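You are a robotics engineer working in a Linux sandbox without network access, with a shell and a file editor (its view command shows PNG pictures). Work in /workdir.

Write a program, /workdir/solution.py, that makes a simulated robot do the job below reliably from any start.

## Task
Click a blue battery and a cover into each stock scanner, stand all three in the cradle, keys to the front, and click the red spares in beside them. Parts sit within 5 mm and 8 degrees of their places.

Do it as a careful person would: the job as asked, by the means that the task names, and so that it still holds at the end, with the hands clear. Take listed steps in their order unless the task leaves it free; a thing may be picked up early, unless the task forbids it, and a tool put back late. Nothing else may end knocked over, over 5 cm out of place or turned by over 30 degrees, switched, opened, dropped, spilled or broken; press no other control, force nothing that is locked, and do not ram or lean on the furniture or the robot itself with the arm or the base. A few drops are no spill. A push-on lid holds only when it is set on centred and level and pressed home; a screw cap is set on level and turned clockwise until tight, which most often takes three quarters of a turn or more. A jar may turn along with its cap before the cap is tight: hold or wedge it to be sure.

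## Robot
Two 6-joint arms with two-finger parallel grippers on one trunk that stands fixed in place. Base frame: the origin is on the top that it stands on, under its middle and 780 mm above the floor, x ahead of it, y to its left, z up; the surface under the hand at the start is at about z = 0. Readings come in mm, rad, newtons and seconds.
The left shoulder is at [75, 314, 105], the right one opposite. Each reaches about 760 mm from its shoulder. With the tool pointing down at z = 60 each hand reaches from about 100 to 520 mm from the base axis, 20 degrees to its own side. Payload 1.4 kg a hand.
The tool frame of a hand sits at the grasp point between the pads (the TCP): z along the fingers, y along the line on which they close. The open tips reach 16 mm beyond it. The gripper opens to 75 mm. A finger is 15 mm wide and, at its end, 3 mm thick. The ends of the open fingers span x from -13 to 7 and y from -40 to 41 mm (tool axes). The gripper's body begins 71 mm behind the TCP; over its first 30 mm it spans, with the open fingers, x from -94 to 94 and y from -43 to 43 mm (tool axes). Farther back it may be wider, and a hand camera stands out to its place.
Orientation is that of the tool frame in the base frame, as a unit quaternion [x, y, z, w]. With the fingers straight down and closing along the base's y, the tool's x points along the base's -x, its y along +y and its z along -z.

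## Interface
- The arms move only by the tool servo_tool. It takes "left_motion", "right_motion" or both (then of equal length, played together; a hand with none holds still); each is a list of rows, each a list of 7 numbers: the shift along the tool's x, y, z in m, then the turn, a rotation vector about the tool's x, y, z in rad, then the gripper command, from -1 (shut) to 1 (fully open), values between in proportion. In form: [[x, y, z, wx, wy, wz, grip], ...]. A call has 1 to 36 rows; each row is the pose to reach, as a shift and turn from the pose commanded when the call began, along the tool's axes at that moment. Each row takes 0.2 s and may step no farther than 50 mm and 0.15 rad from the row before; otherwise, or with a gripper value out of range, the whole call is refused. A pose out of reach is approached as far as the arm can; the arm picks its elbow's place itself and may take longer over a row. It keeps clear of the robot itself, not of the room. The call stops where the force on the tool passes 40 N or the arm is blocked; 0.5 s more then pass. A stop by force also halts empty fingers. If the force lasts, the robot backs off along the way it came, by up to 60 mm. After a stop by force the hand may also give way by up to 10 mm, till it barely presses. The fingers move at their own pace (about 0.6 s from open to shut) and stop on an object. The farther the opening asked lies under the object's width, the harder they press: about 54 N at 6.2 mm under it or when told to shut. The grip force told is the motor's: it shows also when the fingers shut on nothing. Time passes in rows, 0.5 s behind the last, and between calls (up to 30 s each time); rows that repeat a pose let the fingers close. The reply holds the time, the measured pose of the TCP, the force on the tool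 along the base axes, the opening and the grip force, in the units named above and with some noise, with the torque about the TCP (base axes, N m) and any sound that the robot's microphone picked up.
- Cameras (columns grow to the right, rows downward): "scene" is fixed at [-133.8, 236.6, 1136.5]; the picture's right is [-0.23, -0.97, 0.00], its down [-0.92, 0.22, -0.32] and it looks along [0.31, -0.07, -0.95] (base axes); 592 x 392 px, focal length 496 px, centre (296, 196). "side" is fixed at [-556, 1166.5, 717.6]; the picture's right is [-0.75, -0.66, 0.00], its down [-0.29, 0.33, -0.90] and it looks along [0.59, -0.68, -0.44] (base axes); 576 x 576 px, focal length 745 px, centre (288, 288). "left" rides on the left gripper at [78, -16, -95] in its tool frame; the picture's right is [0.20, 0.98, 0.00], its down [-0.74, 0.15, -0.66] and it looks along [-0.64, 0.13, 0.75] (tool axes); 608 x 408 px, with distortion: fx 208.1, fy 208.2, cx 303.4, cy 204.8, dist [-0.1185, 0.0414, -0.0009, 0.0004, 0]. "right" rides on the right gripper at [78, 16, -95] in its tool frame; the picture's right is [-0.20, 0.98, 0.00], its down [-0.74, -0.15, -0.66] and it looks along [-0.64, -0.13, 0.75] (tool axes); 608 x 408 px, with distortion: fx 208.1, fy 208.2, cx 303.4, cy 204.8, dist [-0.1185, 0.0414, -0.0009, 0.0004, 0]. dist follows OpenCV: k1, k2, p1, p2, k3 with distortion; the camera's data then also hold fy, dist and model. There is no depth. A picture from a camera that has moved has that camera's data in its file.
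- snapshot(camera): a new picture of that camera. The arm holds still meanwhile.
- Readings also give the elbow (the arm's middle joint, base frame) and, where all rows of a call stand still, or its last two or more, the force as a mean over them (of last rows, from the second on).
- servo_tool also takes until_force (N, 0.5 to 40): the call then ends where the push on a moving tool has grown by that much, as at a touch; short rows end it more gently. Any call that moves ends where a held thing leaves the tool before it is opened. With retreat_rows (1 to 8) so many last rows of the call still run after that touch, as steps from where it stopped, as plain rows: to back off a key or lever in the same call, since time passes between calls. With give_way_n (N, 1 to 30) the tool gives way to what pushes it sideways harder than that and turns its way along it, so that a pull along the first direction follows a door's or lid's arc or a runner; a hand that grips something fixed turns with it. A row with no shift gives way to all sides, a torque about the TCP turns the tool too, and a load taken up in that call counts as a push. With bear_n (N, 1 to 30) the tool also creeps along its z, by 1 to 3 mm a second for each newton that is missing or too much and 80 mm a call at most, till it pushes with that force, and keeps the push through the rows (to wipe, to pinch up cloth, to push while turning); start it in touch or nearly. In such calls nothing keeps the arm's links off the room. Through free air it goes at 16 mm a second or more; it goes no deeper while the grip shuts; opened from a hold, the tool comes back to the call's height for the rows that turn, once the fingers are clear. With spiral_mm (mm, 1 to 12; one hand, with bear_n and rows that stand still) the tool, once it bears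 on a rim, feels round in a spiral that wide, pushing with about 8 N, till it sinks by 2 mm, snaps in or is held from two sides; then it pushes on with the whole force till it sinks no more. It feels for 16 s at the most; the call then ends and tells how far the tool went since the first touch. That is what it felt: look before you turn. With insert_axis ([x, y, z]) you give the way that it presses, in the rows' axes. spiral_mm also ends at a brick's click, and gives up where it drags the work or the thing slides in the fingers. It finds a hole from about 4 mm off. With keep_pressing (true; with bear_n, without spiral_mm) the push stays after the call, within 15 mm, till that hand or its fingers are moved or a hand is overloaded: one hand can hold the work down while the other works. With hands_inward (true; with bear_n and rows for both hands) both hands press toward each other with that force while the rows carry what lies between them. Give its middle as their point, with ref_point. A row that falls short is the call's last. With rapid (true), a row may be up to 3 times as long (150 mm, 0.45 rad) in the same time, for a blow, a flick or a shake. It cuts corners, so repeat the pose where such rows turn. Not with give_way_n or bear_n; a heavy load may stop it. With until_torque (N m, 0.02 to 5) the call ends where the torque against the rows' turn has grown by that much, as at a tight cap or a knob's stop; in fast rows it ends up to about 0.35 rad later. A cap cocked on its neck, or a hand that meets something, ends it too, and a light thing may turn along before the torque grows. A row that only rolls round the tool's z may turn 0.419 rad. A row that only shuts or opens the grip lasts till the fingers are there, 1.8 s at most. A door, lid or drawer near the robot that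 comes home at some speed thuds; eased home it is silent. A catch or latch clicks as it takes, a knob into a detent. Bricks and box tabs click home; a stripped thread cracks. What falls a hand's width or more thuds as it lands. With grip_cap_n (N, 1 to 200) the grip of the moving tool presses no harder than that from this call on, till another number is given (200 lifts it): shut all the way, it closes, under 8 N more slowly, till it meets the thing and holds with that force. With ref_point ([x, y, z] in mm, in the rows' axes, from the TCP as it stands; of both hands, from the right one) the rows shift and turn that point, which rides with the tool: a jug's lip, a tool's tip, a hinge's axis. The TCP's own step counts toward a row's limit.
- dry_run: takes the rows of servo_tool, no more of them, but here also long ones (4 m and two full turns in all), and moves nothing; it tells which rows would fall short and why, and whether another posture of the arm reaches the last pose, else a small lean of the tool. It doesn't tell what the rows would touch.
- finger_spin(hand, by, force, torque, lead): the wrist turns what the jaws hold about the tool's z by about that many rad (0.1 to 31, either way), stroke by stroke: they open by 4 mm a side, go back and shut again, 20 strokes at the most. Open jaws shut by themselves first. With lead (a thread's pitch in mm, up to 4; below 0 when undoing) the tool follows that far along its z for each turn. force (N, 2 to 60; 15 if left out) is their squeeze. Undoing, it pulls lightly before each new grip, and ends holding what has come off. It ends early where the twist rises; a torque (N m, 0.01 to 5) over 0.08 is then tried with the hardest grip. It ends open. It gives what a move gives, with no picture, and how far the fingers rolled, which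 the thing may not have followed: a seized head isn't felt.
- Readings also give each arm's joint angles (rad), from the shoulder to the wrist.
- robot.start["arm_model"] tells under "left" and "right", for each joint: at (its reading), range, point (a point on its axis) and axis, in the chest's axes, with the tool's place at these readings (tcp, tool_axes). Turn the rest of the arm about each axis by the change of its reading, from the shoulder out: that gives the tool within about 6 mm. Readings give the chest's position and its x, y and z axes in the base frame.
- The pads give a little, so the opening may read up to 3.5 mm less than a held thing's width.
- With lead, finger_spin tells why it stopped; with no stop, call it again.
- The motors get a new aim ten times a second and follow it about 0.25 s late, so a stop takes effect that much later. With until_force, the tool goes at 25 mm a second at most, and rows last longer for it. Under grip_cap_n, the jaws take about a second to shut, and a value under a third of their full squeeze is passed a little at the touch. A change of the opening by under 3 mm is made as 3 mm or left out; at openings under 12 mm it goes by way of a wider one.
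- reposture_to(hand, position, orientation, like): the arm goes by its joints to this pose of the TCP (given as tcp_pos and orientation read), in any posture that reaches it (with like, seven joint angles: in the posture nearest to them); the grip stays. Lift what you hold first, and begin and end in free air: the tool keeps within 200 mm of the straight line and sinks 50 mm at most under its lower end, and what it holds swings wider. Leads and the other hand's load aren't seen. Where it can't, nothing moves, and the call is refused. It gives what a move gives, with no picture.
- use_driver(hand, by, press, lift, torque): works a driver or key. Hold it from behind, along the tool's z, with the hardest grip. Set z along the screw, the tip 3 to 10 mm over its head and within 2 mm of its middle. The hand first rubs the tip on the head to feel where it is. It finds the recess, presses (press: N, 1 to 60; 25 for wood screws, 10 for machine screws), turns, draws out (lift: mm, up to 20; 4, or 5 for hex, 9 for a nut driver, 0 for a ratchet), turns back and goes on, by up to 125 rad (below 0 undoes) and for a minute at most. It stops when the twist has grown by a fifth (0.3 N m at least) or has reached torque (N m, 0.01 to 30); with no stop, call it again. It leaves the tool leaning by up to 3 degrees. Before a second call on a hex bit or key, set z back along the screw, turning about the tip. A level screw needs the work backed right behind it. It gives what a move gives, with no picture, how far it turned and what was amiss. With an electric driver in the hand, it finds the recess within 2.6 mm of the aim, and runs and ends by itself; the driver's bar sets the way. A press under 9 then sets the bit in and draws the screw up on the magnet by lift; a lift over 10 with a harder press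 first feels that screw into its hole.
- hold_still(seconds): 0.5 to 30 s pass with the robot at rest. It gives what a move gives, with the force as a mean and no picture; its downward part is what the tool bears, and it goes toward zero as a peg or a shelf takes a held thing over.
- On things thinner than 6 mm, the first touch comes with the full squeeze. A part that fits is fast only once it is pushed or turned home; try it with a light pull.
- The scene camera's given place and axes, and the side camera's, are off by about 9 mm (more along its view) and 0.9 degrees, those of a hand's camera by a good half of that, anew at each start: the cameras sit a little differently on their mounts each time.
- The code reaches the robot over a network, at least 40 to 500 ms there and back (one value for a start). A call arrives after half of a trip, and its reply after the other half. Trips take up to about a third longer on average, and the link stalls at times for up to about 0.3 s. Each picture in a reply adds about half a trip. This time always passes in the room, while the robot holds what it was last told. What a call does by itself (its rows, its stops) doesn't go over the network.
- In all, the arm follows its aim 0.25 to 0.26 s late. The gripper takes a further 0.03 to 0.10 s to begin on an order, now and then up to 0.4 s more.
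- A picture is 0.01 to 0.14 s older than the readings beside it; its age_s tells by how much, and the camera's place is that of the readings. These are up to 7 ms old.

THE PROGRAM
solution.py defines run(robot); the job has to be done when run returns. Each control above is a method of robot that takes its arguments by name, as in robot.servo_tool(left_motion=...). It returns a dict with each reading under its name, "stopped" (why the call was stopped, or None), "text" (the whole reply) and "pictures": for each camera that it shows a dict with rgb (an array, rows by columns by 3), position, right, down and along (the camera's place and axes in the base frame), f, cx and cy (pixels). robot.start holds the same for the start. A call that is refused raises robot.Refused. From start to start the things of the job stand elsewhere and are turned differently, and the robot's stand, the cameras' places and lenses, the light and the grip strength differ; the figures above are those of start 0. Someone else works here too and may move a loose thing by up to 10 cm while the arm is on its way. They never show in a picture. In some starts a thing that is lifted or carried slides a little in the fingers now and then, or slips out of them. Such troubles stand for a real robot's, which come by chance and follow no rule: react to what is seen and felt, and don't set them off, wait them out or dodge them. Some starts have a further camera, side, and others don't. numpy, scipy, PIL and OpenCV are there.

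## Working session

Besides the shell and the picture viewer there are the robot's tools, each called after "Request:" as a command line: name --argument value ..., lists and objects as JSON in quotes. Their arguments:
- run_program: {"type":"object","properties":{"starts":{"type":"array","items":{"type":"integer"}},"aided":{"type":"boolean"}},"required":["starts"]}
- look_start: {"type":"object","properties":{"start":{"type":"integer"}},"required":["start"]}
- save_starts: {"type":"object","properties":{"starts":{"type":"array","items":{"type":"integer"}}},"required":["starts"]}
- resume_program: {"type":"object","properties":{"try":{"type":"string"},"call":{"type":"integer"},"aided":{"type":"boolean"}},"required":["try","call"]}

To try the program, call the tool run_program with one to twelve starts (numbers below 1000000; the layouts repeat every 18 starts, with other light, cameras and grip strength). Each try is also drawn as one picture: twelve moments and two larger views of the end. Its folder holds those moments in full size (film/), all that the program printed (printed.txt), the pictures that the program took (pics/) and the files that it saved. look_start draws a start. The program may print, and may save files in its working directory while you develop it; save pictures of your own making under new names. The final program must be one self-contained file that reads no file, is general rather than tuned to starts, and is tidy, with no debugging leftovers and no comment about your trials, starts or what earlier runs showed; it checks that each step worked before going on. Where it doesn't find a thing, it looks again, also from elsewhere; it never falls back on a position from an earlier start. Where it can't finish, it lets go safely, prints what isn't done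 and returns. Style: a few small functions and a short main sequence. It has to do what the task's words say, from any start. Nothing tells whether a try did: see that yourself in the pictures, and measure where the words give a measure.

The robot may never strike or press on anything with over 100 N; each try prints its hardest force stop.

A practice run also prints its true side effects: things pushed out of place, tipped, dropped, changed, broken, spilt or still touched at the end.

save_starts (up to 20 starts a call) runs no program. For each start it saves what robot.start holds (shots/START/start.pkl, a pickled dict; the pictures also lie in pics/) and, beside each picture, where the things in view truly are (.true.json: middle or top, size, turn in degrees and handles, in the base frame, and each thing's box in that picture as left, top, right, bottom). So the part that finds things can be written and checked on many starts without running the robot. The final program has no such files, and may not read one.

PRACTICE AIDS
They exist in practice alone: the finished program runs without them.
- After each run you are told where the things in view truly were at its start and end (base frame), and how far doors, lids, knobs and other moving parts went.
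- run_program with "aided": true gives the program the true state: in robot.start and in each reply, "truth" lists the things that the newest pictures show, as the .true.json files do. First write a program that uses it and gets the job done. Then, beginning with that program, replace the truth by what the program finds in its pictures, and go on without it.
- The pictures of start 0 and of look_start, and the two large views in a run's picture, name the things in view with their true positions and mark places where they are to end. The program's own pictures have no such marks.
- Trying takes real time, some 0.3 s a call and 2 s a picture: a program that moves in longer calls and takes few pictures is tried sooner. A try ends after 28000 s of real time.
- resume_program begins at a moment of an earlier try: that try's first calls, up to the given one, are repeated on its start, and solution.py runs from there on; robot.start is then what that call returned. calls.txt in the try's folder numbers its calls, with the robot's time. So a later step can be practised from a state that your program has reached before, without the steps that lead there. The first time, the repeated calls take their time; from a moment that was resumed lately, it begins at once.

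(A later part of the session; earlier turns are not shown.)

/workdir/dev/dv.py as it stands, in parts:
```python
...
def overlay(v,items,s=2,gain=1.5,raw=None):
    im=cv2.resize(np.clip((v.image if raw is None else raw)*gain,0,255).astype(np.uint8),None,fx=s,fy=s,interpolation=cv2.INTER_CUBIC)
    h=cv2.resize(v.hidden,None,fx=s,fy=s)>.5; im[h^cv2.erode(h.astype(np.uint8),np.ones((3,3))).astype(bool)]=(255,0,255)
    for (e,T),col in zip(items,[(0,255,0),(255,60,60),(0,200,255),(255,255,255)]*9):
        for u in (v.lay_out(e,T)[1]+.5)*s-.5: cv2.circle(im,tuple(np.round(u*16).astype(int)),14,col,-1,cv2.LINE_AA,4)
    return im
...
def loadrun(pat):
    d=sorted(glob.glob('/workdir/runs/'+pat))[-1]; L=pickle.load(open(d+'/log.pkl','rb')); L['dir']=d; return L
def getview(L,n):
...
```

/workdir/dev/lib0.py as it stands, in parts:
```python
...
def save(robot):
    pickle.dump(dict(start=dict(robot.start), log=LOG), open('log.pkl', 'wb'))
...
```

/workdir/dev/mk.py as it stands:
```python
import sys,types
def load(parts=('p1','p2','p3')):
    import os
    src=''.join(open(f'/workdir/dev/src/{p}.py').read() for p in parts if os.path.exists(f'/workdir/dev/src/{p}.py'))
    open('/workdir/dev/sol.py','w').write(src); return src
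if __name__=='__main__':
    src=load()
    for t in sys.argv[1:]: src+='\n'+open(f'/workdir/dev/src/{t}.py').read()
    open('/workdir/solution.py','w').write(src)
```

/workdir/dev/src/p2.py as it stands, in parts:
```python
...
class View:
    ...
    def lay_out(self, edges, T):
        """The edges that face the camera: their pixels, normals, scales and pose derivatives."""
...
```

```bash
cd /workdir; cat dev/src/p2.py
```

```text
# ---------------------------------------------------------------- what the parts look like

LIGHT, YELLOW, BLUE, RED, WHITE = np.array(
    [(2, 2, 2), (3, 3, -6), (-3, -3, 6), (6, -3, -3), (0, 6, 0)]) / 6
EDGE = np.dtype([("point", float, 3), ("along", float, 3), ("face", float, 3), ("side", float, 3),
                 ("colour", float, 3), ("outline", bool), ("radius", float), ("room", float)])


def edge(a, b, count, face, side, colour, outline=False, radius=0, room=99):
    """Points from a to b where the colour falls off toward side; room is the way to its like."""
    a, b = np.array(a, float), np.array(b, float)
    return [(a + (b - a) * (k + .5) / count, unit(b - a), face, side, colour, outline, radius, room)
            for k in range(count)]


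def patch(middle, size, counts, colour, room):
    """The borders of a rectangle on an upward face."""
    found = []
    for (along, across), count, sign in (
            (*pair, sign) for pair in zip(((X, Y), (Y, X)), counts) for sign in (-1, 1)):
        centre = middle + sign * across * (across[:2] @ size) / 2
        half = along * max((along[:2] @ size) / 2 - 1.5, .4)
        found += edge(centre - half, centre + half, count, Z, sign * across, colour, room=room)
    return found


def block(middle, size, counts, colour, radius=0, room=99):
    """The edges of a block, each of which counts where it lies on the block's outline."""
    half, found = np.array(size) / 2 - radius, []
    for (along, a, b), count in zip(((X, Y, Z), (Y, Z, X), (Z, X, Y)), counts):
        for face, side in itertools.product((a, -a), (b, -b)):
            centre, reach = middle + (face + side) * half, along * (along @ half - 2)
            found += edge(centre - reach, centre + reach, count, face, side, colour,
                          True, radius, room)
    return found


def well(floor):
    """The low black wall round a battery's seat."""
    found = []
    for sign in (-1, 1):
        found += block(floor + sign * 19 * Y + 1.8 * Z, (57.3, 2.8, 3.6), (14, 0, 0), -LIGHT, room=3)
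        found += block(floor + sign * 30.05 * X + 1.8 * Z, (2.8, 35.2, 3.6), (0, 9, 0), -LIGHT, room=3)
    return found


def battery_edges(seat, colour, height):
    return (patch(seat + height * Z, (44.35, 26.3), (12, 8), WHITE, 3)
            + block(seat + height / 2 * Z, (55, 33.3, height), (12, 8, 2), colour))


def cover_edges(seat):
    top = seat + (.5, 0, 18)
    stripes = [patch(top + 4.02 * k * X, (1.9, 28.2), (0, 3), LIGHT, 1.6) for k in range(-3, 4)]
    ends = [patch(top + 4.02 * k * X, (1.9, 28.2), (1, 0), LIGHT, 4) for k in range(-3, 4)]
    return (sum(stripes + ends, patch(top, (26, 28.2), (0, 7), LIGHT, 2.5))
            + block(seat + 9 * Z, (68.9, 47.4, 18), (14, 10, 2), -LIGHT))


def cradle_edges():
    rims = [patch(rim, (33.9, 68), (7, 12), LIGHT, 3) + patch(rim, (27.2, 61.3), (7, 12), -LIGHT, 3)
            for rim in POCKETS]
    return sum(rims + [well(bay) for bay in BAYS], [])


def card_edges():
    """The instruction card leans back; its origin is the middle of its front foot."""
    back, _, up = pose(turn=CARD_LEAN * Y)[:3, :3].T
    sides = [edge(s * 210 * Y + 3 * up, s * 210 * Y + 90 * up, 15, -back, s * Y, Z) for s in (-1, 1)]
    return sum(sides, edge(-205 * Y, 205 * Y, 30, -back, -up, Z))


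class Kind:
    """A sort of part: its size, its edges and the turns in which it is looked for."""

    def __init__(self, name, size, edges, yaws, frame=np.eye(4)):
        self.name, self.size, self.yaws = name, np.array(size, float), yaws
        self.edges = np.array(edges, EDGE)
        low, high = self.size * (-.5, -.5, 0), self.size * (.5, .5, 1)
        self.hull = np.vstack([corners(low * (k, 1, 1), high * (k, 1, 1)) for k in (1, 1 / 3)])
        self.solid = box(frame, low, high)


SEAT = np.array([-11.7, 0, 20.5])
BAYS = [np.array([0, y, 12.2]) for y in (-89, -151)]
POCKETS = [np.array([.5, y, 44]) for y in (134.8, 59.6, -15.5)]
CARD_LEAN = 30 * DEG
BODY = block(10.25 * Z, (149.55, 53.5, 20.5), (30, 12, 2), YELLOW, 4)

BATTERY = Kind("blue battery", (56, 34, 14), battery_edges(0 * Z, BLUE, 14), range(0, 180, 10))
SPARE = Kind("red spare", (56, 34, 19), battery_edges(0 * Z, RED, 19), range(0, 180, 10))
COVER = Kind("cover", (70, 48, 18), cover_edges(0 * Z), range(0, 180, 10))
EMPTY = Kind("scanner", (150, 54, 24), BODY + well(SEAT), range(0, 360, 5))
LOADED = Kind("scanner with battery", (150, 54, 35),
              BODY + battery_edges(SEAT + 3.6 * Z, BLUE, 10.4), range(0, 360, 5))
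CLOSED = Kind("scanner with cover", (150, 54, 39), BODY + cover_edges(SEAT), range(0, 360, 5))
CRADLE = Kind("cradle", (100, 364, 44), cradle_edges(), range(-20, 21, 2))
CARD = Kind("card", (160, 420, 305), card_edges(), range(-20, 21, 2),
            pose(turn=CARD_LEAN * Y) @ pose(80 * X))


def finger_edges(width):
    found, facing = [], np.array([.6, 0, -.8])
    for s in (-1, 1):
        for a, b, count, side in (((-17.5, 0, 5), (-44.9, 0, -35), 14, (-.3, -s, .3)),
                                  ((5, 3, 8), (5.9, 5.6, -10), 6, s * Y),
                                  ((5.9, 8.2, -18), (5.9, 18.1, -42), 10, s * Y),
                                  ((5, .5, 14), (5, 1.5, 14), 2, X + Z)):
            ends = (np.array([a, b]) + Y * width / 2) * (1, s, 1)
            found += edge(*ends, count, facing, side, -LIGHT)
    return np.array(found, EDGE)


def gripper_solids(width):
    """Corner points of convex pieces that make up the fingers and the gripper's body."""
    sections = [(16, -13, 7, 3), (-15, -32, 7, 8), (-38, -48, 7, 18), (-60, -88, 7, 30)]
    rings = [corners((back, 0, z), (front, thick, z)) + Y * width / 2
             for z, back, front, thick in sections]
    fingers = [np.vstack(pair) * (1, s, 1) for s in (-1, 1) for pair in zip(rings, rings[1:])]
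    return fingers + [corners((-95, -70, -100), (7, 70, -58))]


# ---------------------------------------------------------------- pictures

class View:
    """A picture of a hand camera. Poses here are in the camera's frame."""

    def __init__(self, picture):
        self.lens = {key: picture[key] for key in ("f", "fy", "cx", "cy", "dist")}
        self.image = cv2.GaussianBlur(np.float32(picture["rgb"]), (5, 5), .6)
        self.hidden = np.zeros(self.image.shape[:2], np.float32)

    def project(self, points):
        x, y = np.moveaxis(points[..., :2] / np.maximum(points[..., 2:], 1), -1, 0)
        k1, k2, p1, p2, k3 = self.lens["dist"]
        r = np.minimum(x * x + y * y, 25)
        bulge = 1 + r * (k1 + r * (k2 + r * k3))
        u = x * bulge + 2 * p1 * x * y + p2 * (r + 2 * x * x)
        v = y * bulge + 2 * p2 * x * y + p1 * (r + 2 * y * y)
        return np.stack([self.lens["f"] * u + self.lens["cx"],
                         self.lens["fy"] * v + self.lens["cy"]], -1)

    def hide(self, points):
        """Leave out the pixels that a convex solid covers."""
        outline = cv2.convexHull(np.int32(np.clip(self.project(points), -2000, 2000)))
        cv2.fillConvexPoly(self.hidden, outline, 1)
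        cv2.polylines(self.hidden, [outline], True, 1, 5)

    def sample(self, pixels):
        """Colours at a grid of pixels, and whether each can be seen."""
        pixels = np.float32(np.clip(pixels, -9, 2000))
        hidden = cv2.remap(self.hidden, pixels, None, cv2.INTER_LINEAR, borderValue=1)
        return cv2.remap(self.image, pixels, None, cv2.INTER_CUBIC), hidden < .1

    def lay_out(self, edges, T):
        """The edges that face the camera: their pixels, normals, scales and pose derivatives."""
        points = apply(T, edges["point"])
        along, face, side = (edges[key] @ T[:3, :3].T for key in ("along", "face", "side"))
        front, flank = (face * points).sum(1) < 0, (side * points).sum(1) < 0
        out = unit(np.cross(along, points))
        out *= np.sign((out * (side + face * edges["outline"][:, None])).sum(1))[:, None]
        points += out * edges["radius"][:, None]
        pixels = self.project(points)
        slopes = np.stack([self.project(points + .01 * e) - pixels for e in (X, Y, Z)], -1) * 100
        normal = unit(np.einsum("nij,nj->ni", slopes, along))[:, ::-1] * (1, -1)
        slope = np.einsum("ni,nij->nj", normal, slopes)
        sign = np.sign((slope * out).sum(1))[:, None]
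        normal, slope = normal * sign, slope * sign
        scale = np.where(edges["outline"], (slope * out).sum(1), np.abs((slope * side).sum(1)))
        seen = (np.where(edges["outline"], front != flank, front) & (points[:, 2] > 20)
                & (edges["room"] * scale > 1.4) & self.sample(pixels[None])[1][0])
        change = np.c_[slope, np.cross(points, slope)] @ adjoint(T)
        return edges[seen], pixels[seen], normal[seen], scale[seen], change[seen]

    def contrast(self, edges, pixels, normal, offsets):
        """How sharply each edge's colour falls at the offsets along its normal, and how bright."""
        def across(shift):
            line = pixels[:, None] + normal[:, None] * (offsets + shift)[:, None]
            samples = [self.sample(line + k * normal[:, None, ::-1] * (1, -1)) for k in (-1, 0, 1)]
            return np.mean([colour for colour, _ in samples], 0), samples[1][1]
        (inner, seen_inner), (outer, seen_outer) = across(-.5), across(.5)
        fall = np.einsum("nsc,nc->ns", inner - outer, edges["colour"]) * (seen_inner & seen_outer)
        return fall, (inner + outer).mean(2) / 2 + 15

    def snap(self, edges, T, spread, reach):
        """The best of many poses drawn round T, judged by the edges within reach pixels."""
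        edges, pixels, normal, _, change = self.lay_out(edges, T)
        if len(edges) < 12:
            return T
        fall, light = self.contrast(edges, pixels, normal, np.arange(-reach, reach + .1, .5))
        strength, best = np.tanh(np.maximum(fall / light - .015, 0) / .06), np.zeros(6)
        for blur, share in ((reach / 3, 1), (reach / 6, .4), (reach / 12, .15)):
            blurred = gaussian_filter1d(maximum_filter1d(strength, int(blur) | 1), blur / 2 + .5)
            steps = np.vstack([best, best + RANDOM.normal(size=(2500, 6)) * spread * share])
            cells = np.clip(np.rint(2 * (steps @ change.T + reach)), 0, 4 * reach).astype(int)
            best = steps[(blurred[np.arange(len(edges)), cells].mean(1)
                          - .01 * ((steps / spread) ** 2).sum(1)).argmax()]
        return moved(T, best)

    def refine(self, edges, T, prior, spread):
        """Fit a pose to the nearest edges. Returns it, its covariance and the share that match."""
        covariance = np.diag(spread ** 2)
        for reach in (3, 3, 2, 2, 1.5, 1.5):
            seen, pixels, normal, scale, change = self.lay_out(edges, T)
            if len(seen) < 20:
                return T, covariance, 0
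            offsets = np.arange(-reach - .25, reach + .3, .25)
            fall, light = self.contrast(seen, pixels, normal, offsets)
            near = np.abs(offsets) <= np.minimum(reach, seen["room"] * scale)[:, None]
            rows, peak = np.arange(len(seen)), np.where(near, fall, -999).argmax(1)
            a, b, c = (fall[rows, peak + k] for k in (-1, 0, 1))
            sharp = (b > .022 * light[rows, peak]) & (b >= a) & (b >= c)
            miss = offsets[peak] + (a - c) / np.minimum(a - 2 * b + c, -1e-6) / 8
            pull, step = motion(inv(T) @ prior) / spread ** 2, np.zeros(6)
            for _ in range(3):
                weight = sharp / (1 + ((miss - change @ step) * 4 / reach) ** 2) / .5 ** 2
                covariance = inv(change.T @ (weight[:, None] * change) + np.diag(spread ** -2))
                step = covariance @ (change.T @ (weight * miss) + pull)
            T = moved(T, step)
        match, crosswise = sharp & (np.abs(miss - change @ step) < .8), np.abs(seen["along"][:, 1]) > .9
        return T, covariance, min(match[which].sum() / max(which.sum(), least)
                                  for which, least in ((crosswise, 4), (~crosswise, 20)))

    def fit(self, edges, T, spread):
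        """Find a part's pose near T; spread tells how far off T may be, in mm and degrees."""
        spread = np.multiply(spread, (1, 1, 1, DEG, DEG, DEG))
        fits = [self.refine(edges, T, T, spread)]
        for reach in (14, 30):
            if fits[-1][2] < .85:
                near = self.snap(edges, self.snap(edges, T, spread, reach), spread / 3, 8)
                fits.append(self.refine(edges, near, T, spread))
        return max(fits, key=lambda fit: fit[2])

    def candidates(self, kind, floor, low, high, count):
        """Likely poses of a kind on the plane floor, within a rectangle of that plane."""
        cell, edges = 2, kind.edges[(kind.edges["room"] > 2) & (kind.edges["along"][:, 2] < .99)]
        outward = unit((edges["side"] + edges["face"] * edges["outline"][:, None])[:, :2])
        places = edges["point"][:, :2] + outward * edges["radius"][:, None]
        rim = int(norm(places, axis=1).max() / cell) + 2
        grid = np.stack(np.meshgrid(*(np.arange(a - rim * cell, b + rim * cell, cell)
                                      for a, b in zip(low, high)), 0), -1)[:, :, 0]
        rows, columns = np.subtract(grid.shape[:2], 2 * rim)

        @functools.cache
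        def slopes(height, colour):
            colours, seen = self.sample(self.project(apply(floor, grid + height * Z)))
            colours = cv2.GaussianBlur(colours, (5, 5), .8)
            fall = -np.stack(np.gradient(colours @ np.float32(colour))[::-1], -1)
            strength = np.tanh(norm(fall, axis=-1) / (colours.mean(2) + 15) / .05)
            return unit(fall), strength, cv2.erode(np.uint8(seen), np.ones((5, 5))) > 0

        groups = {}
        for one, normal, place in zip(edges, outward, places):
            level = None if one["outline"] else round(one["point"][2] / 12)
            heights, spots = groups.setdefault((level, tuple(one["colour"]), *normal), (set(), set()))
            heights.add(round(one["point"][2] + one["radius"] * (one["face"] + one["side"])[2] / 2)
                        if level is None else 12 * level - 2)
            spots.add(tuple(place))
        scores = np.zeros((len(kind.yaws), rows, columns), np.float32)
        for score, yaw in zip(scores, kind.yaws):
            turn = np.float32(flat(0 * Z, yaw)[:2, :2])
            for (_, colour, *normal), (heights, spots) in groups.items():
                match = np.max([np.where(seen, strength * np.maximum(way @ (turn @ np.float32(normal)), 0) ** 4, .3)
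                                for way, strength, seen in (slopes(z, colour) for z in heights)], 0)
                match = cv2.blur(cv2.dilate(match, np.ones((3, 3))), (3, 3))
                for j, i in np.int32(np.rint(np.array(list(spots)) @ turn.T / cell)) + rim:
                    score += match[i:i + rows, j:j + columns]
        best = scores.max(0) / sum(len(spots) for _, spots in groups.values())
        peaks = np.argwhere((best == maximum_filter(best, 15)) & (best > .55))
        return [floor @ flat(grid[i + rim, j + rim], kind.yaws[scores[:, i, j].argmax()])
                for i, j in sorted(peaks, key=lambda peak: -best[tuple(peak)])[:count]]
```

```bash
cd /workdir; cat dev/src/p3.py; echo ------; cat dev/src/x1.py; echo ------; cat dev/src/tail.py; echo -----; cat dev/dv.py
```

```text
# ---------------------------------------------------------------- the map

class Part:
    def __init__(self, kind, T):
        self.kind, self.pose, self.in_hand, self.done, self.share = kind, T, None, False, 0


class Hand(Arm):
    """An arm with its camera."""

    def __init__(self, robot, side):
        super().__init__(robot, side)
        self.given_mount, self.finger_pictures = self.mount, []

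    @property
    def camera(self):
        return self.tool @ self.mount

    def calibrate(self, picture):
        """Find where the camera really sits from the open fingers, seen on many backgrounds."""
        self.finger_pictures.append(picture["rgb"])
        view = View({**picture, "rgb": np.mean(self.finger_pictures, 0)})
        T, _, share = view.fit(finger_edges(75), inv(self.given_mount), (4, 4, 4, .3, .3, .3))
        if share > .7:
            self.mount = inv(T)

    def view(self):
        picture = self.robot.snapshot(camera=self.side)["pictures"][self.side]
        width = self.value("width")
        if width > 74.5 and len(self.finger_pictures) < 8:
            self.calibrate(picture)
        view = View(picture)
        for solid in gripper_solids(width):
            view.hide(apply(inv(self.mount), solid))
        return view


class Bench:
    """The hands and the parts. A Kalman filter keeps joint errors and part poses in agreement."""

    LYING = [0, 1, 2, 5]

    def __init__(self, robot):
        self.hands = self.left, self.right = Hand(robot, "left"), Hand(robot, "right")
        self.parts = []
        self.doubt = np.diag(np.tile(np.r_[Arm.STEADY_ERROR, Arm.POSTURE_ERROR], 2) ** 2)

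    def all(self, *kinds):
        return [part for part in self.parts if part.kind in kinds and not part.done]

    def add(self, kind, T):
        self.parts.append(Part(kind, T))
        self.doubt = np.pad(self.doubt, (0, 4))
        self.place(self.parts[-1], T)
        return self.parts[-1]

    def place(self, part, T):
        """Start afresh on a part that lies at about T."""
        part.pose, part.in_hand = flat((*T[:2, 3], 6), heading(T[:3, 0])), None
        slots = 24 + 4 * self.parts.index(part) + np.arange(4)
        self.doubt[slots], self.doubt[:, slots] = 0, 0
        self.doubt[slots, slots] = np.array([60, 60, 5, 20 * DEG]) ** 2

    def observe(self, hand, part, seen, covariance):
        """Take in a part's pose in a hand's camera, unless it disagrees with what is known."""
        arm = 12 * self.hands.index(hand) + np.arange(12)
        slots = 24 + 4 * self.parts.index(part) + np.arange(4)
        kept, fresh = np.ones(len(self.doubt)), np.zeros(len(self.doubt))
        kept[arm[6:]] = hand.nearness
        fresh[arm[6:]] = Arm.POSTURE_ERROR ** 2 * (1.02 - hand.nearness ** 2)
        fresh[slots] = np.array([.7, .7, .5, .3 * DEG]) ** 2
        doubt = self.doubt * np.outer(kept, kept) + np.diag(fresh)
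        T, H = hand.camera @ seen, np.zeros((6, len(doubt)))
        H[:, arm] = -np.tile(adjoint(inv(T)) @ hand.jacobian(hand.joints), 2)
        H[self.LYING, slots] = 1
        miss = motion(inv(part.pose) @ T)
        weight = inv(H @ doubt @ H.T + covariance + np.diag([0, 0, 0, .25 * DEG, .25 * DEG, 0]) ** 2)
        if miss @ weight @ miss > 40:
            return False
        gain = doubt @ H.T @ weight
        self.doubt, change = doubt - gain @ H @ doubt, gain @ miss
        hand.errors[1] *= hand.nearness
        hand.checked_at = hand.value("joint angles")
        for one, step in zip(self.hands, change[:24].reshape(2, 2, 6)):
            one.errors += step
        for one, step in zip(self.parts, change[24:].reshape(-1, 4)):
            one.pose = one.pose @ flat(step[:3], step[3] / DEG)
        return True

    def update(self, hand, part, seen, covariance):
        """Take in a sighting of a part that may have been moved; false unless it lies flat."""
        if self.observe(hand, part, seen, covariance):
            return True
        self.place(part, hand.camera @ seen)
        return self.observe(hand, part, seen, covariance)

    def spot(self, hand, view, kind, middle, radius):
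        """Sightings (pose in the camera, covariance, share) of a kind round middle, best first."""
        low, high = np.subtract(middle[:2], radius), np.add(middle[:2], radius)
        guesses = view.candidates(kind, inv(hand.camera) @ pose(6 * Z), low, high, 6)
        if kind.yaws.stop > 180:
            guesses += [T @ flat(0 * Z, 180) for T in guesses]
        fits, found = [view.fit(kind.edges, T, (5, 5, 5, 2, 2, 4)) for T in guesses], []
        for fit in sorted(fits, key=lambda fit: -fit[2]):
            if fit[2] > .68 and not any(overlap(kind, fit[0], other[0]) for other in found):
                found.append(fit)
        return found

    def note(self, hand, view, kind, middle, radius):
        """Enter all parts of a kind that a view shows round middle."""
        for seen, covariance, share in self.spot(hand, view, kind, middle, radius):
            T = hand.camera @ seen
            part = next((p for p in self.all(kind) if overlap(kind, p.pose, T)), None) or self.add(kind, T)
            if kind.yaws.stop == 180 and part.pose[:2, 0] @ T[:2, 0] < 0:
                part.pose, slots = part.pose @ flat(0 * Z, 180), 24 + 4 * self.parts.index(part) + np.arange(2)
                self.doubt[slots] *= -1
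                self.doubt[:, slots] *= -1
            if (self.observe(hand, part, seen, covariance)
                    or share > part.share and self.update(hand, part, seen, covariance)):
                part.share = max(part.share, share)

    def obstacles(self, *but):
        boxes = [box(np.eye(4), (-500, -1200, -200), (1200, 1200, 0)),
                 box(np.eye(4), (-80, -55, 0), (30, 55, 900))]
        boxes += [box(cradle.pose, (305, -900, -8), (600, 900, 260)) for cradle in self.all(CRADLE)]
        return boxes + [(part.pose @ part.kind.solid[0], part.kind.solid[1]) for part in self.parts
                        if part.in_hand is None and part.share and part not in but]

    def go(self, hand, target, *but):
        hand.travel(target, self.obstacles(*but))

    def survey(self, hand, kinds, lookouts):
        for bearing, radius, tilt in lookouts:
            self.go(hand, hand_pose(hand.around(bearing, radius, 150), bearing, tilt))
            view = hand.view()
            for kind in kinds:
                self.note(hand, view, kind, hand.around(bearing, radius + 3 * tilt, 0), 190)


def overlap(kind, a, b):
    return np.all(np.abs((inv(a) @ b)[:2, 3]) < .7 * kind.size[:2])
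------
def relook(b, hand, part, spread=(6, 6, 5, 1.5, 1.5, 4), view=None):
    view = view or hand.view(); old = part.pose
    M, cov, share = view.fit(part.kind.edges, inv(hand.camera) @ part.pose, spread)
    if share < .65:
        say('lost', share)
        f = [f for f in b.spot(hand, view, part.kind, part.pose[:3, 3], 120) if not any(overlap(part.kind, p.pose, hand.camera @ f[0]) for p in b.all(part.kind) if p is not part)]
        if f: M, cov, share = f[0]
        if part.kind.yaws.stop == 180 and (hand.camera @ M)[:2, 0] @ old[:2, 0] < 0: M = M @ flat(0 * Z, 180)
    ok = b.update(hand, part, M, cov)
    say('look', part.kind.name, ok, 'share %.2f' % share, xyzw(part.pose), 'moved', six(inv(old) @ part.pose)[[0, 1, 2, 5]], 'res', six(inv(part.pose) @ hand.camera @ M), 'dq', hand.offsets / DEG)
def inhand(hand, view=None):
    view = view or hand.view(); p = hand.load
    M, cov, share = view.fit(p.kind.edges, inv(hand.mount) @ p.in_hand, (3, 2, 3, 1.5, 4, 1.5))
    say('inhand %.2f' % share, six(inv(p.in_hand) @ hand.mount @ M), 'sd', np.sqrt(np.diag(cov)) * (1, 1, 1, 57, 57, 57))
    if share > .5: p.in_hand = hand.mount @ M
    view.hide(apply(inv(hand.mount) @ p.in_hand, p.kind.hull))
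    return view
def take(b, hand, part, grasp, opening):
    b.go(hand, pose(50 * Z) @ part.pose @ grasp); hand.grip(opening)
    relook(b, hand, part)
    hand.settle(pose(25 * Z) @ part.pose @ grasp)
    relook(b, hand, part)
    hand.settle(pose(22 * Z) @ part.pose @ grasp)
    hand.line(part.pose @ grasp, until_force=12)
    hand.settle(part.pose @ grasp)
    relook(b, hand, part)
    part.in_hand = inv(hand.tool) @ part.pose
    say('width', hand.grip(0), hand.value('grip_force'), 'vs plan', six(grasp @ part.in_hand)); hand.load = part
    inhand(hand)
    hand.shift(40 * Z); inhand(hand)
def drop(b, hand, opening):
    p = hand.load; b.place(p, hand.tool @ p.in_hand); hand.load = None
    hand.grip(opening)
def start(robot):
    b = Bench(robot); L, R = b.left, b.right
    b.survey(L, [EMPTY], [(70, 230, 20), (52, 330, 25)])
    b.survey(L, [CRADLE, CARD], [(-20, 180, 10), (0, 200, 15)])
    b.survey(R, [CRADLE], [(66, 380, 25)])
    b.survey(R, [BATTERY, SPARE, COVER], [(35, 260, 10), (15, 400, 20), (15, 300, 10)])
    for p in b.parts: say(p.kind.name, xyzw(p.pose), '%.2f' % p.share)
    for h in (L, R): say(h.side, six(inv(h.given_mount) @ h.mount), h.offsets / DEG)
    return b, L, R, b.all(CRADLE)[0]
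def bring(b, L, s, spot):
    take(b, L, s, hand_pose((0, 0, 18)), 75)
    b.go(L, pose(30 * Z) @ spot @ inv(s.in_hand)); inhand(L)
    L.line(pose(-8 * Z) @ spot @ inv(s.in_hand), until_force=8)
    say('touch at', six(inv(spot) @ L.tool @ s.in_hand)); drop(b, L, 75)
    L.shift(50 * Z); relook(b, L, s)
    b.go(L, hand_pose(L.around(30, 200, 150), 30, 10))
def fit_in(b, R, s, kind, nxt, h):
    p = min(b.all(kind), key=lambda p: p.pose[0, 3])
    if abs((heading(p.pose[:3, 0]) - R.bearing(p.pose[:3, 3]) + 180) % 360 - 180) > 90: b.place(p, p.pose @ flat(0 * Z, 180))
    take(b, R, p, hand_pose((0, 0, h)), kind.size[1] + 16)
    seat = lambda: s.pose @ flat(SEAT, 180)
    rel = lambda *a: say('rel', six(inv(seat()) @ R.tool @ p.in_hand), *a)
    up = 4 if kind is BATTERY else 14
    b.go(R, pose((up + 30) * Z) @ seat() @ inv(p.in_hand))
    for hh in (14, 6, 6):
        relook(b, R, s, view=inhand(R))
        R.settle(pose((up + hh) * Z) @ seat() @ inv(p.in_hand), .4)
        rel()
    R.line(pose(-5 * Z) @ seat() @ inv(p.in_hand), until_force=8)
    rel(); relook(b, R, s, view=inhand(R)); rel()
    R.send([np.eye(4)] * 10, bear_n=28)
    rel(); relook(b, R, s, view=inhand(R)); rel(truth('stock', 'ner batt', 'cover'))
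    drop(b, R, kind.size[1] + 16); p.done = True; p.share = 0; s.kind = nxt
    R.shift(40 * Z); relook(b, R, s)
def run(robot):
    b, L, R, cr = start(robot)
    s = min(b.all(EMPTY), key=lambda p: p.pose[0, 3])
    bring(b, L, s, cr.pose @ flat((0, -280, 0), -90))
    fit_in(b, R, s, BATTERY, LOADED, 21.5)
    fit_in(b, R, s, COVER, CLOSED, 19)
------


# ================= dev instrumentation
import pickle as _pk, time as _tm, traceback as _tb
np.set_printoptions(suppress=True, precision=1, linewidth=220)
_LOG = []; _OUT = open('dev.txt', 'w'); _S = dict(n=0, truth=[], pic=None)
def say(*a):
    print('[%d]' % _S['n'], *a, file=_OUT, flush=True)
class _Proxy:
    def __init__(s, robot):
        s._r = robot; s.start = robot.start; s.Refused = robot.Refused; _S['truth'] = robot.start.get('truth') or []
    def __getattr__(s, name):
        def call(**kw):
            _S['n'] += 1
            r = getattr(s._r, name)(**kw)
            if name == 'snapshot':
                _S['pic'] = (_S['n'], kw['camera'])
                if r.get('truth'): _S['truth'] = r['truth']
                _LOG.append(dict(n=_S['n'], name=name, kw=kw, truth=r.get('truth'), pic={k: v for k, v in r['pictures'][kw['camera']].items() if k != 'rgb'}))
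            else:
                _LOG.append(dict(n=_S['n'], name=name, kw=kw, r={k: v for k, v in r.items() if k not in ('pictures', 'truth')}))
                extra = [l for l in r['text'].split('\n') if not l.startswith(('time_s', 'left_', 'right_', 'chest', 'left joints', 'right joints'))]
                opts = {k: v for k, v in kw.items() if 'motion' not in k}
                h = 'left' if 'left_motion' in kw else 'right'
                if extra or r.get('stopped') or opts:
                    say('   ', h, 't=%.0f' % r['time_s'], opts, 'p', r[h + '_tcp_pos'], 'F', r[h + '_ft_force'], 'w', r[h + '_width'], '|', ' / '.join(extra)[:400])
            return r
        return call
def six(T): return motion(T) * (1, 1, 1, 1 / DEG, 1 / DEG, 1 / DEG)
def xyzw(T): return np.r_[T[:3, 3], heading(T[:3, 0])]
def truth(*keys):
    return [(t['name'][-7:], t['centre'], t.get('yaw'), t.get('tilt')) for t in _S['truth'] if any(k in t['name'] for k in keys) and 'cradle' not in t['name']]
_fit = View.fit
def _logged_fit(self, edges, T, spread):
    out = _fit(self, edges, T, spread)
    name = next((k for k, v in globals().items() if isinstance(v, Kind) and v.edges is edges), None)
    if name or out[2] > 0:
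        _LOG.append(dict(n=_S['n'], name='fit', pic=_S['pic'], kind=name, edges=None if name else edges, T0=T, spread=spread, T=out[0], cov=out[1], share=out[2], hidden=cv2.imencode('.png', np.uint8(self.hidden * 255))[1]))
    return out
View.fit = _logged_fit
_view = Hand.view
def _logged_view(self):
    v = _view(self)
    _LOG.append(dict(n=_S['n'], name='view', side=self.side, tool=self.tool, mount=self.mount, errors=self.errors.copy(), doubt=self.doubt.copy(), reply={k: x for k, x in self.reply.items() if k not in ('pictures', 'truth')}))
    return v
Hand.view = _logged_view
_main = run
def run(robot):
    t0 = _tm.process_time()
    try:
        _main(_Proxy(robot))
    except BaseException:
        say(_tb.format_exc()); print(_tb.format_exc()[-600:])
    finally:
        say('cpu', _tm.process_time() - t0)
        _pk.dump(dict(start={k: v for k, v in robot.start.items() if k != 'pictures'}, log=_LOG), open('log.pkl', 'wb'))
-----
import mk; mk.load()
from sol import *
import vis0,pickle,time,types
from vis0 import sheet
np.set_printoptions(suppress=True,precision=2,linewidth=200)
KIND={'stock scanner':EMPTY,'scanner battery':BATTERY,'spare battery':SPARE,'battery cover':COVER,'scanner cradle':CRADLE}
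def tp(t): return flat((t['centre'][0],t['centre'][1],t['foot_top_z'][0]),t['yaw']+90)
def overlay(v,items,s=2,gain=1.5,raw=None):
    im=cv2.resize(np.clip((v.image if raw is None else raw)*gain,0,255).astype(np.uint8),None,fx=s,fy=s,interpolation=cv2.INTER_CUBIC)
    h=cv2.resize(v.hidden,None,fx=s,fy=s)>.5; im[h^cv2.erode(h.astype(np.uint8),np.ones((3,3))).astype(bool)]=(255,0,255)
    for (e,T),col in zip(items,[(0,255,0),(255,60,60),(0,200,255),(255,255,255)]*9):
        for u in (v.lay_out(e,T)[1]+.5)*s-.5: cv2.circle(im,tuple(np.round(u*16).astype(int)),14,col,-1,cv2.LINE_AA,4)
    return im
import glob,json
from PIL import Image
def loadrun(pat):
    d=sorted(glob.glob('/workdir/runs/'+pat))[-1]; L=pickle.load(open(d+'/log.pkl','rb')); L['dir']=d; return L
def getview(L,n):
    e=next(e for e in L['log'] if e['n']==n and e['name']=='snapshot'); cam=e['kw']['camera']
    p=dict(e['pic'],rgb=np.array(Image.open(sorted((f for f in glob.glob(L['dir']+'/pics/*.png') if '/000_' not in f),key=lambda f:int(f.split('/')[-1].split('_')[0]))[snaps(L).index(n)]).convert('RGB')))
    v=View(p); v.raw=p['rgb']; v.truth=e['truth']
    w=next((x for x in L['log'] if x['n']==n and x['name']=='view'),None)
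    if w:
        v.tool,v.mount,v.side,v.info=w['tool'],w['mount'],w['side'],w
        for s in gripper_solids(w['reply'][cam+'_width']): v.hide(apply(inv(v.mount),s))
    return v
def snaps(L): return [e['n'] for e in L['log'] if e['name']=='snapshot']
```

```bash
cd /workdir; ls runs; sed -i 's/ doubt=self.doubt.copy(),//' dev/src/tail.py; cd dev; python3 mk.py x1 tail; cat /workdir/start0/pics/000_scene.json | head -40
```

```text
002_start1
003_start0
004_start1
004_start2
004_start3
004_start5
005_start3
006_start6
{"position": [-133.8, 236.6, 1136.5], "right": [-0.2273, -0.9738, 0.0], "down": [-0.9237, 0.2156, -0.3168], "along": [0.3085, -0.072, -0.9485], "f": 496.5, "cx": 296.0, "cy": 196.0, "age_s": 0.091}
```

View /workdir/start0/pics/000_scene.png

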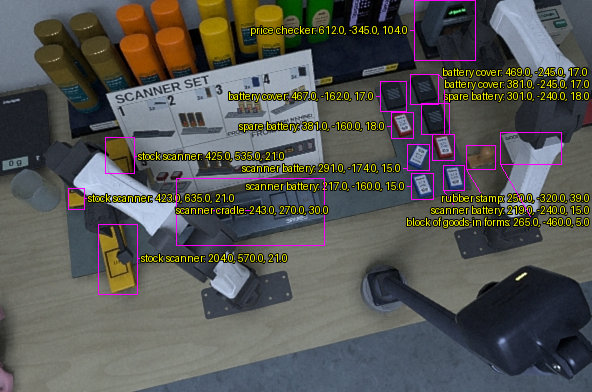

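View /workdir/start0/pics/000_side.png

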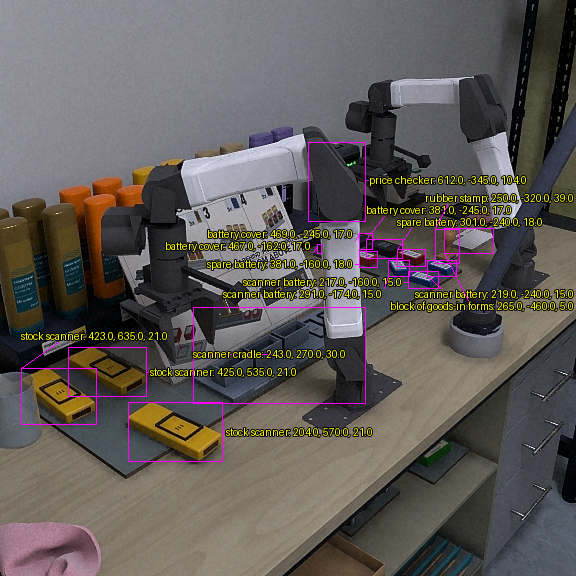

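Request:
run_program --starts '[6]' --aided true

```text
start 6: the program ran to its end; ended at 56 s after 29 calls; force stops 0; side effects: scanner is still touched; picture: runs/007_start6/film.png
truly, at the start (base frame, mm): stock scanner middle [425.0, 535.0, 21.0], turned -88.0 degrees; stock scanner middle [423.0, 635.0, 21.0], turned -93.0 degrees; stock scanner middle [263.0, 585.0, 21.0], turned -89.0 degrees; scanner battery middle [217.0, -160.0, 15.0], turned -87.0 degrees; scanner battery middle [219.0, -240.0, 15.0], turned -94.0 degrees; scanner battery middle [289.0, -153.0, 15.0], turned 94.0 degrees; spare battery middle [301.0, -240.0, 18.0], turned -92.0 degrees; spare battery middle [381.0, -160.0, 18.0], turned -85.0 degrees; battery cover middle [381.0, -245.0, 17.0], turned -90.0 degrees; battery cover middle [467.0, -162.0, 17.0], turned -90.0 degrees; battery cover middle [469.0, -245.0, 17.0], turned -90.0 degrees; rubber stamp middle [250.0, -320.0, 39.0], turned -90.0 degrees; price checker middle [612.0, -345.0, 104.0], turned -90.0 degrees; block of goods-in forms middle [265.0, -460.0, 5.0], turned -90.0 degrees; scanner cradle middle [243.0, 270.0, 30.0], turned -90.0 degrees; shampoo bottle middle [655.0, -181.0, 160.0], turned -88.0 degrees
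truly, at the end (base frame, mm): stock scanner middle [425.0, 535.0, 21.0], turned -88.0 degrees; stock scanner middle [423.0, 635.0, 21.0], turned -93.0 degrees; stock scanner middle [264.0, 587.0, 58.0], turned -89.0 degrees; scanner battery middle [217.0, -160.0, 15.0], turned -87.0 degrees; scanner battery middle [219.0, -240.0, 15.0], turned -94.0 degrees; scanner battery middle [289.0, -153.0, 15.0], turned 94.0 degrees; spare battery middle [301.0, -240.0, 18.0], turned -92.0 degrees; spare battery middle [381.0, -160.0, 18.0], turned -85.0 degrees; battery cover middle [381.0, -245.0, 17.0], turned -90.0 degrees; battery cover middle [467.0, -162.0, 17.0], turned -90.0 degrees; battery cover middle [469.0, -245.0, 17.0], turned -90.0 degrees; lab beaker middle [395.0, 725.0, 48.0], turned -180.0 degrees; rubber stamp middle [250.0, -320.0, 39.0], turned -90.0 degrees; price checker middle [612.0, -345.0, 104.0], turned -90.0 degrees; block of goods-in forms middle [265.0, -460.0, 5.0], turned -90.0 degrees; shampoo bottle middle [655.0, -181.0, 160.0], turned -88.0 degrees
((0, -280, 0), -90))
    ~~~~~^^^^^^^^^^^^^^^^^^^^^^^^^^^^^^^^^^^^^^^^^^^^
  File "solution.py", line 749, in bring
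    b.go(L, pose(30 * Z) @ spot @ inv(s.in_hand)); inhand(L)
    ~~~~^^^^^^^^^^^^^^^^^^^^^^^^^^^^^^^^^^^^^^^^^
  File "solution.py", line 692, in go
    hand.travel(target, self.obstacles(*but))
    ~~~~~~~~~~~^^^^^^^^^^^^^^^^^^^^^^^^^^^^^^
  File "solution.py", line 254, in travel
    chain = self.route(self.solve(target)[0], boxes)
  File "solution.py", line 233, in route
    raise Trouble(f"the {self.side} arm has no free way")
<run_path>.Trouble: the left arm has no free way
```

```bash
cd /workdir; cat runs/007_start6/dev.txt | cut -c1-260
```

```text
[16] scanner [281.  575.2   8.9  -0.5] 0.88
[16] scanner [444.1 622.8   6.3  -4.4] 0.88
[16] scanner [442.3 521.4   8.1   0.5] 0.82
[16] cradle [254.7 268.2   8.3  -1.4] 0.98
[16] card [321.8 231.6   5.1  -0.7] 1.00
[16] blue battery [ 291.2 -158.3    4.9    2.6] 1.00
[16] blue battery [ 219.3 -163.3    4.2    1.5] 1.00
[16] red spare [ 382.6 -167.7    6.3    3.8] 1.00
[16] red spare [ 301.1 -245.6    6.2   -3.4] 1.00
[16] cover [ 468.4 -254.8    7.    -1. ] 0.80
[16] cover [ 379.7 -252.6    8.2   -1.4] 0.89
[16] cover [ 467.9 -172.1    7.    -1.3] 1.00
[16] left [ 0.2 -0.2 -6.3  0.1  0.2  0.2] [ 0.2 -1.  -0.3 -2.3 -1.3  0.8]
[16] right [ 3.  -3.7 10.8  0.1  0.3  0.5] [-1.6 -0.4  0.8  0.8 -0.1  3.4]
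[19] look scanner True share 0.82 [282.1 577.7   9.1  -0.3] moved [1.1 2.5 0.2 0.1] res [-0.1 -0.1  0.1 -0.4  0.2  0. ] dq [ 0.3 -0.5 -0.2 -2.6 -2.   1.1]
[21] look scanner True share 0.75 [283.  578.9   9.2  -0.3] moved [0.9 1.2 0.1 0.1] res [-0.1 -0.1  0.1 -0.5  0.2  0. ] dq [ 0.3 -0.5 -0.2 -3.  -1.8  1.2]
[23]     left t=51 {'until_force': 12} p [267.3, 574.3, 26.9] F [0.3, -0.5, 0.5] w 75.0 | 
[25] look scanner True share 0.67 [283.8 580.2   9.1  -0.2] moved [ 0.8  1.3 -0.1  0. ] res [-0.  -0.1  0.  -0.5  0.2 -0. ] dq [ 0.4 -0.4 -0.2 -3.2 -1.8  1.4]
[26] width 53.5 58.8 vs plan [ 0.5  1.   0.4 -0.3  0.2  0. ]
[27] inhand 0.67 [-0.2 -0.8 -0.1 -0.2  0.   0. ] sd [0.1 0.1 0.1 0.3 0.1 0.1]
[29] inhand 0.65 [-0.1 -0.1 -0.  -0.3  0.1 -0. ] sd [0.1 0.2 0.1 0.4 0.1 0.1]
[29] Traceback (most recent call last):
  File "solution.py", line 829, in run
    _main(_Proxy(robot))
    ~~~~~^^^^^^^^^^^^^^^
  File "solution.py", line 775, in run
    bring(b, L, s, cr.pose @ flat((0, -280, 0), -90))
    ~~~~~^^^^^^^^^^^^^^^^^^^^^^^^^^^^^^^^^^^^^^^^^^^^
  File "solution.py", line 749, in bring
    b.go(L, pose(30 * Z) @ spot @ inv(s.in_hand)); inhand(L)
    ~~~~^^^^^^^^^^^^^^^^^^^^^^^^^^^^^^^^^^^^^^^^^
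  File "solution.py", line 692, in go
    hand.travel(target, self.obstacles(*but))
    ~~~~~~~~~~~^^^^^^^^^^^^^^^^^^^^^^^^^^^^^^
  File "solution.py", line 254, in travel
    chain = self.route(self.solve(target)[0], boxes)
  File "solution.py", line 233, in route
    raise Trouble(f"the {self.side} arm has no free way")
<run_path>.Trouble: the left arm has no free way

[29] cpu 13.512770828999999
```

View /workdir/runs/007_start6/film.png

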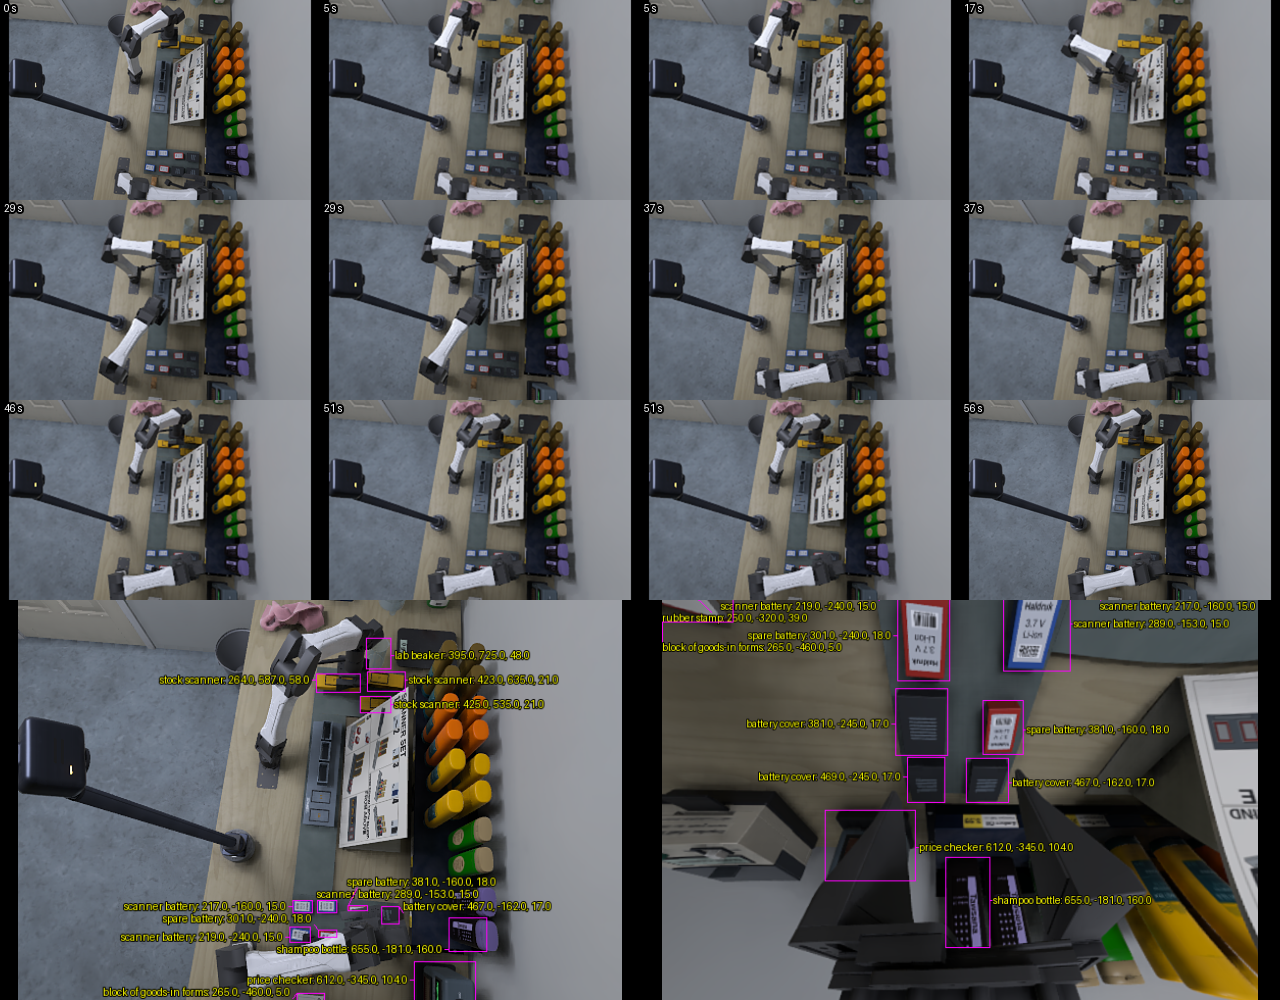

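```bash
cd /workdir/dev; cat > t21.py <<'E'
from dv import *
L=loadrun('007*')
ims=[]
for e in L['log']:
    if e['name']=='fit' and e['n'] in (19,21,25,27) and e['kind']:
        v=getview(L,e['pic'][0]); k=globals()[e['kind']]
        px=v.lay_out(k.edges,e['T'])[1]; c=px.mean(0)
        im=overlay(v,[(k.edges,e['T'])],s=3,gain=1.3,raw=v.raw.astype(float))
        x0=int(max(0,c[0]*3-330)); y0=int(max(0,min(c[1]*3-400,408*3-800)))
        ims.append(im[y0:y0+800,x0:x0+660]); print(e['n'],e['share'])
Image.fromarray(np.hstack(ims[:3])).save('/tmp/a.png')
E
rm -f /tmp/a.png; python3 t21.py
```

```text
19 0.8166666666666667
21 0.75
25 0.6666666666666666
27 0.6666666666666666
```

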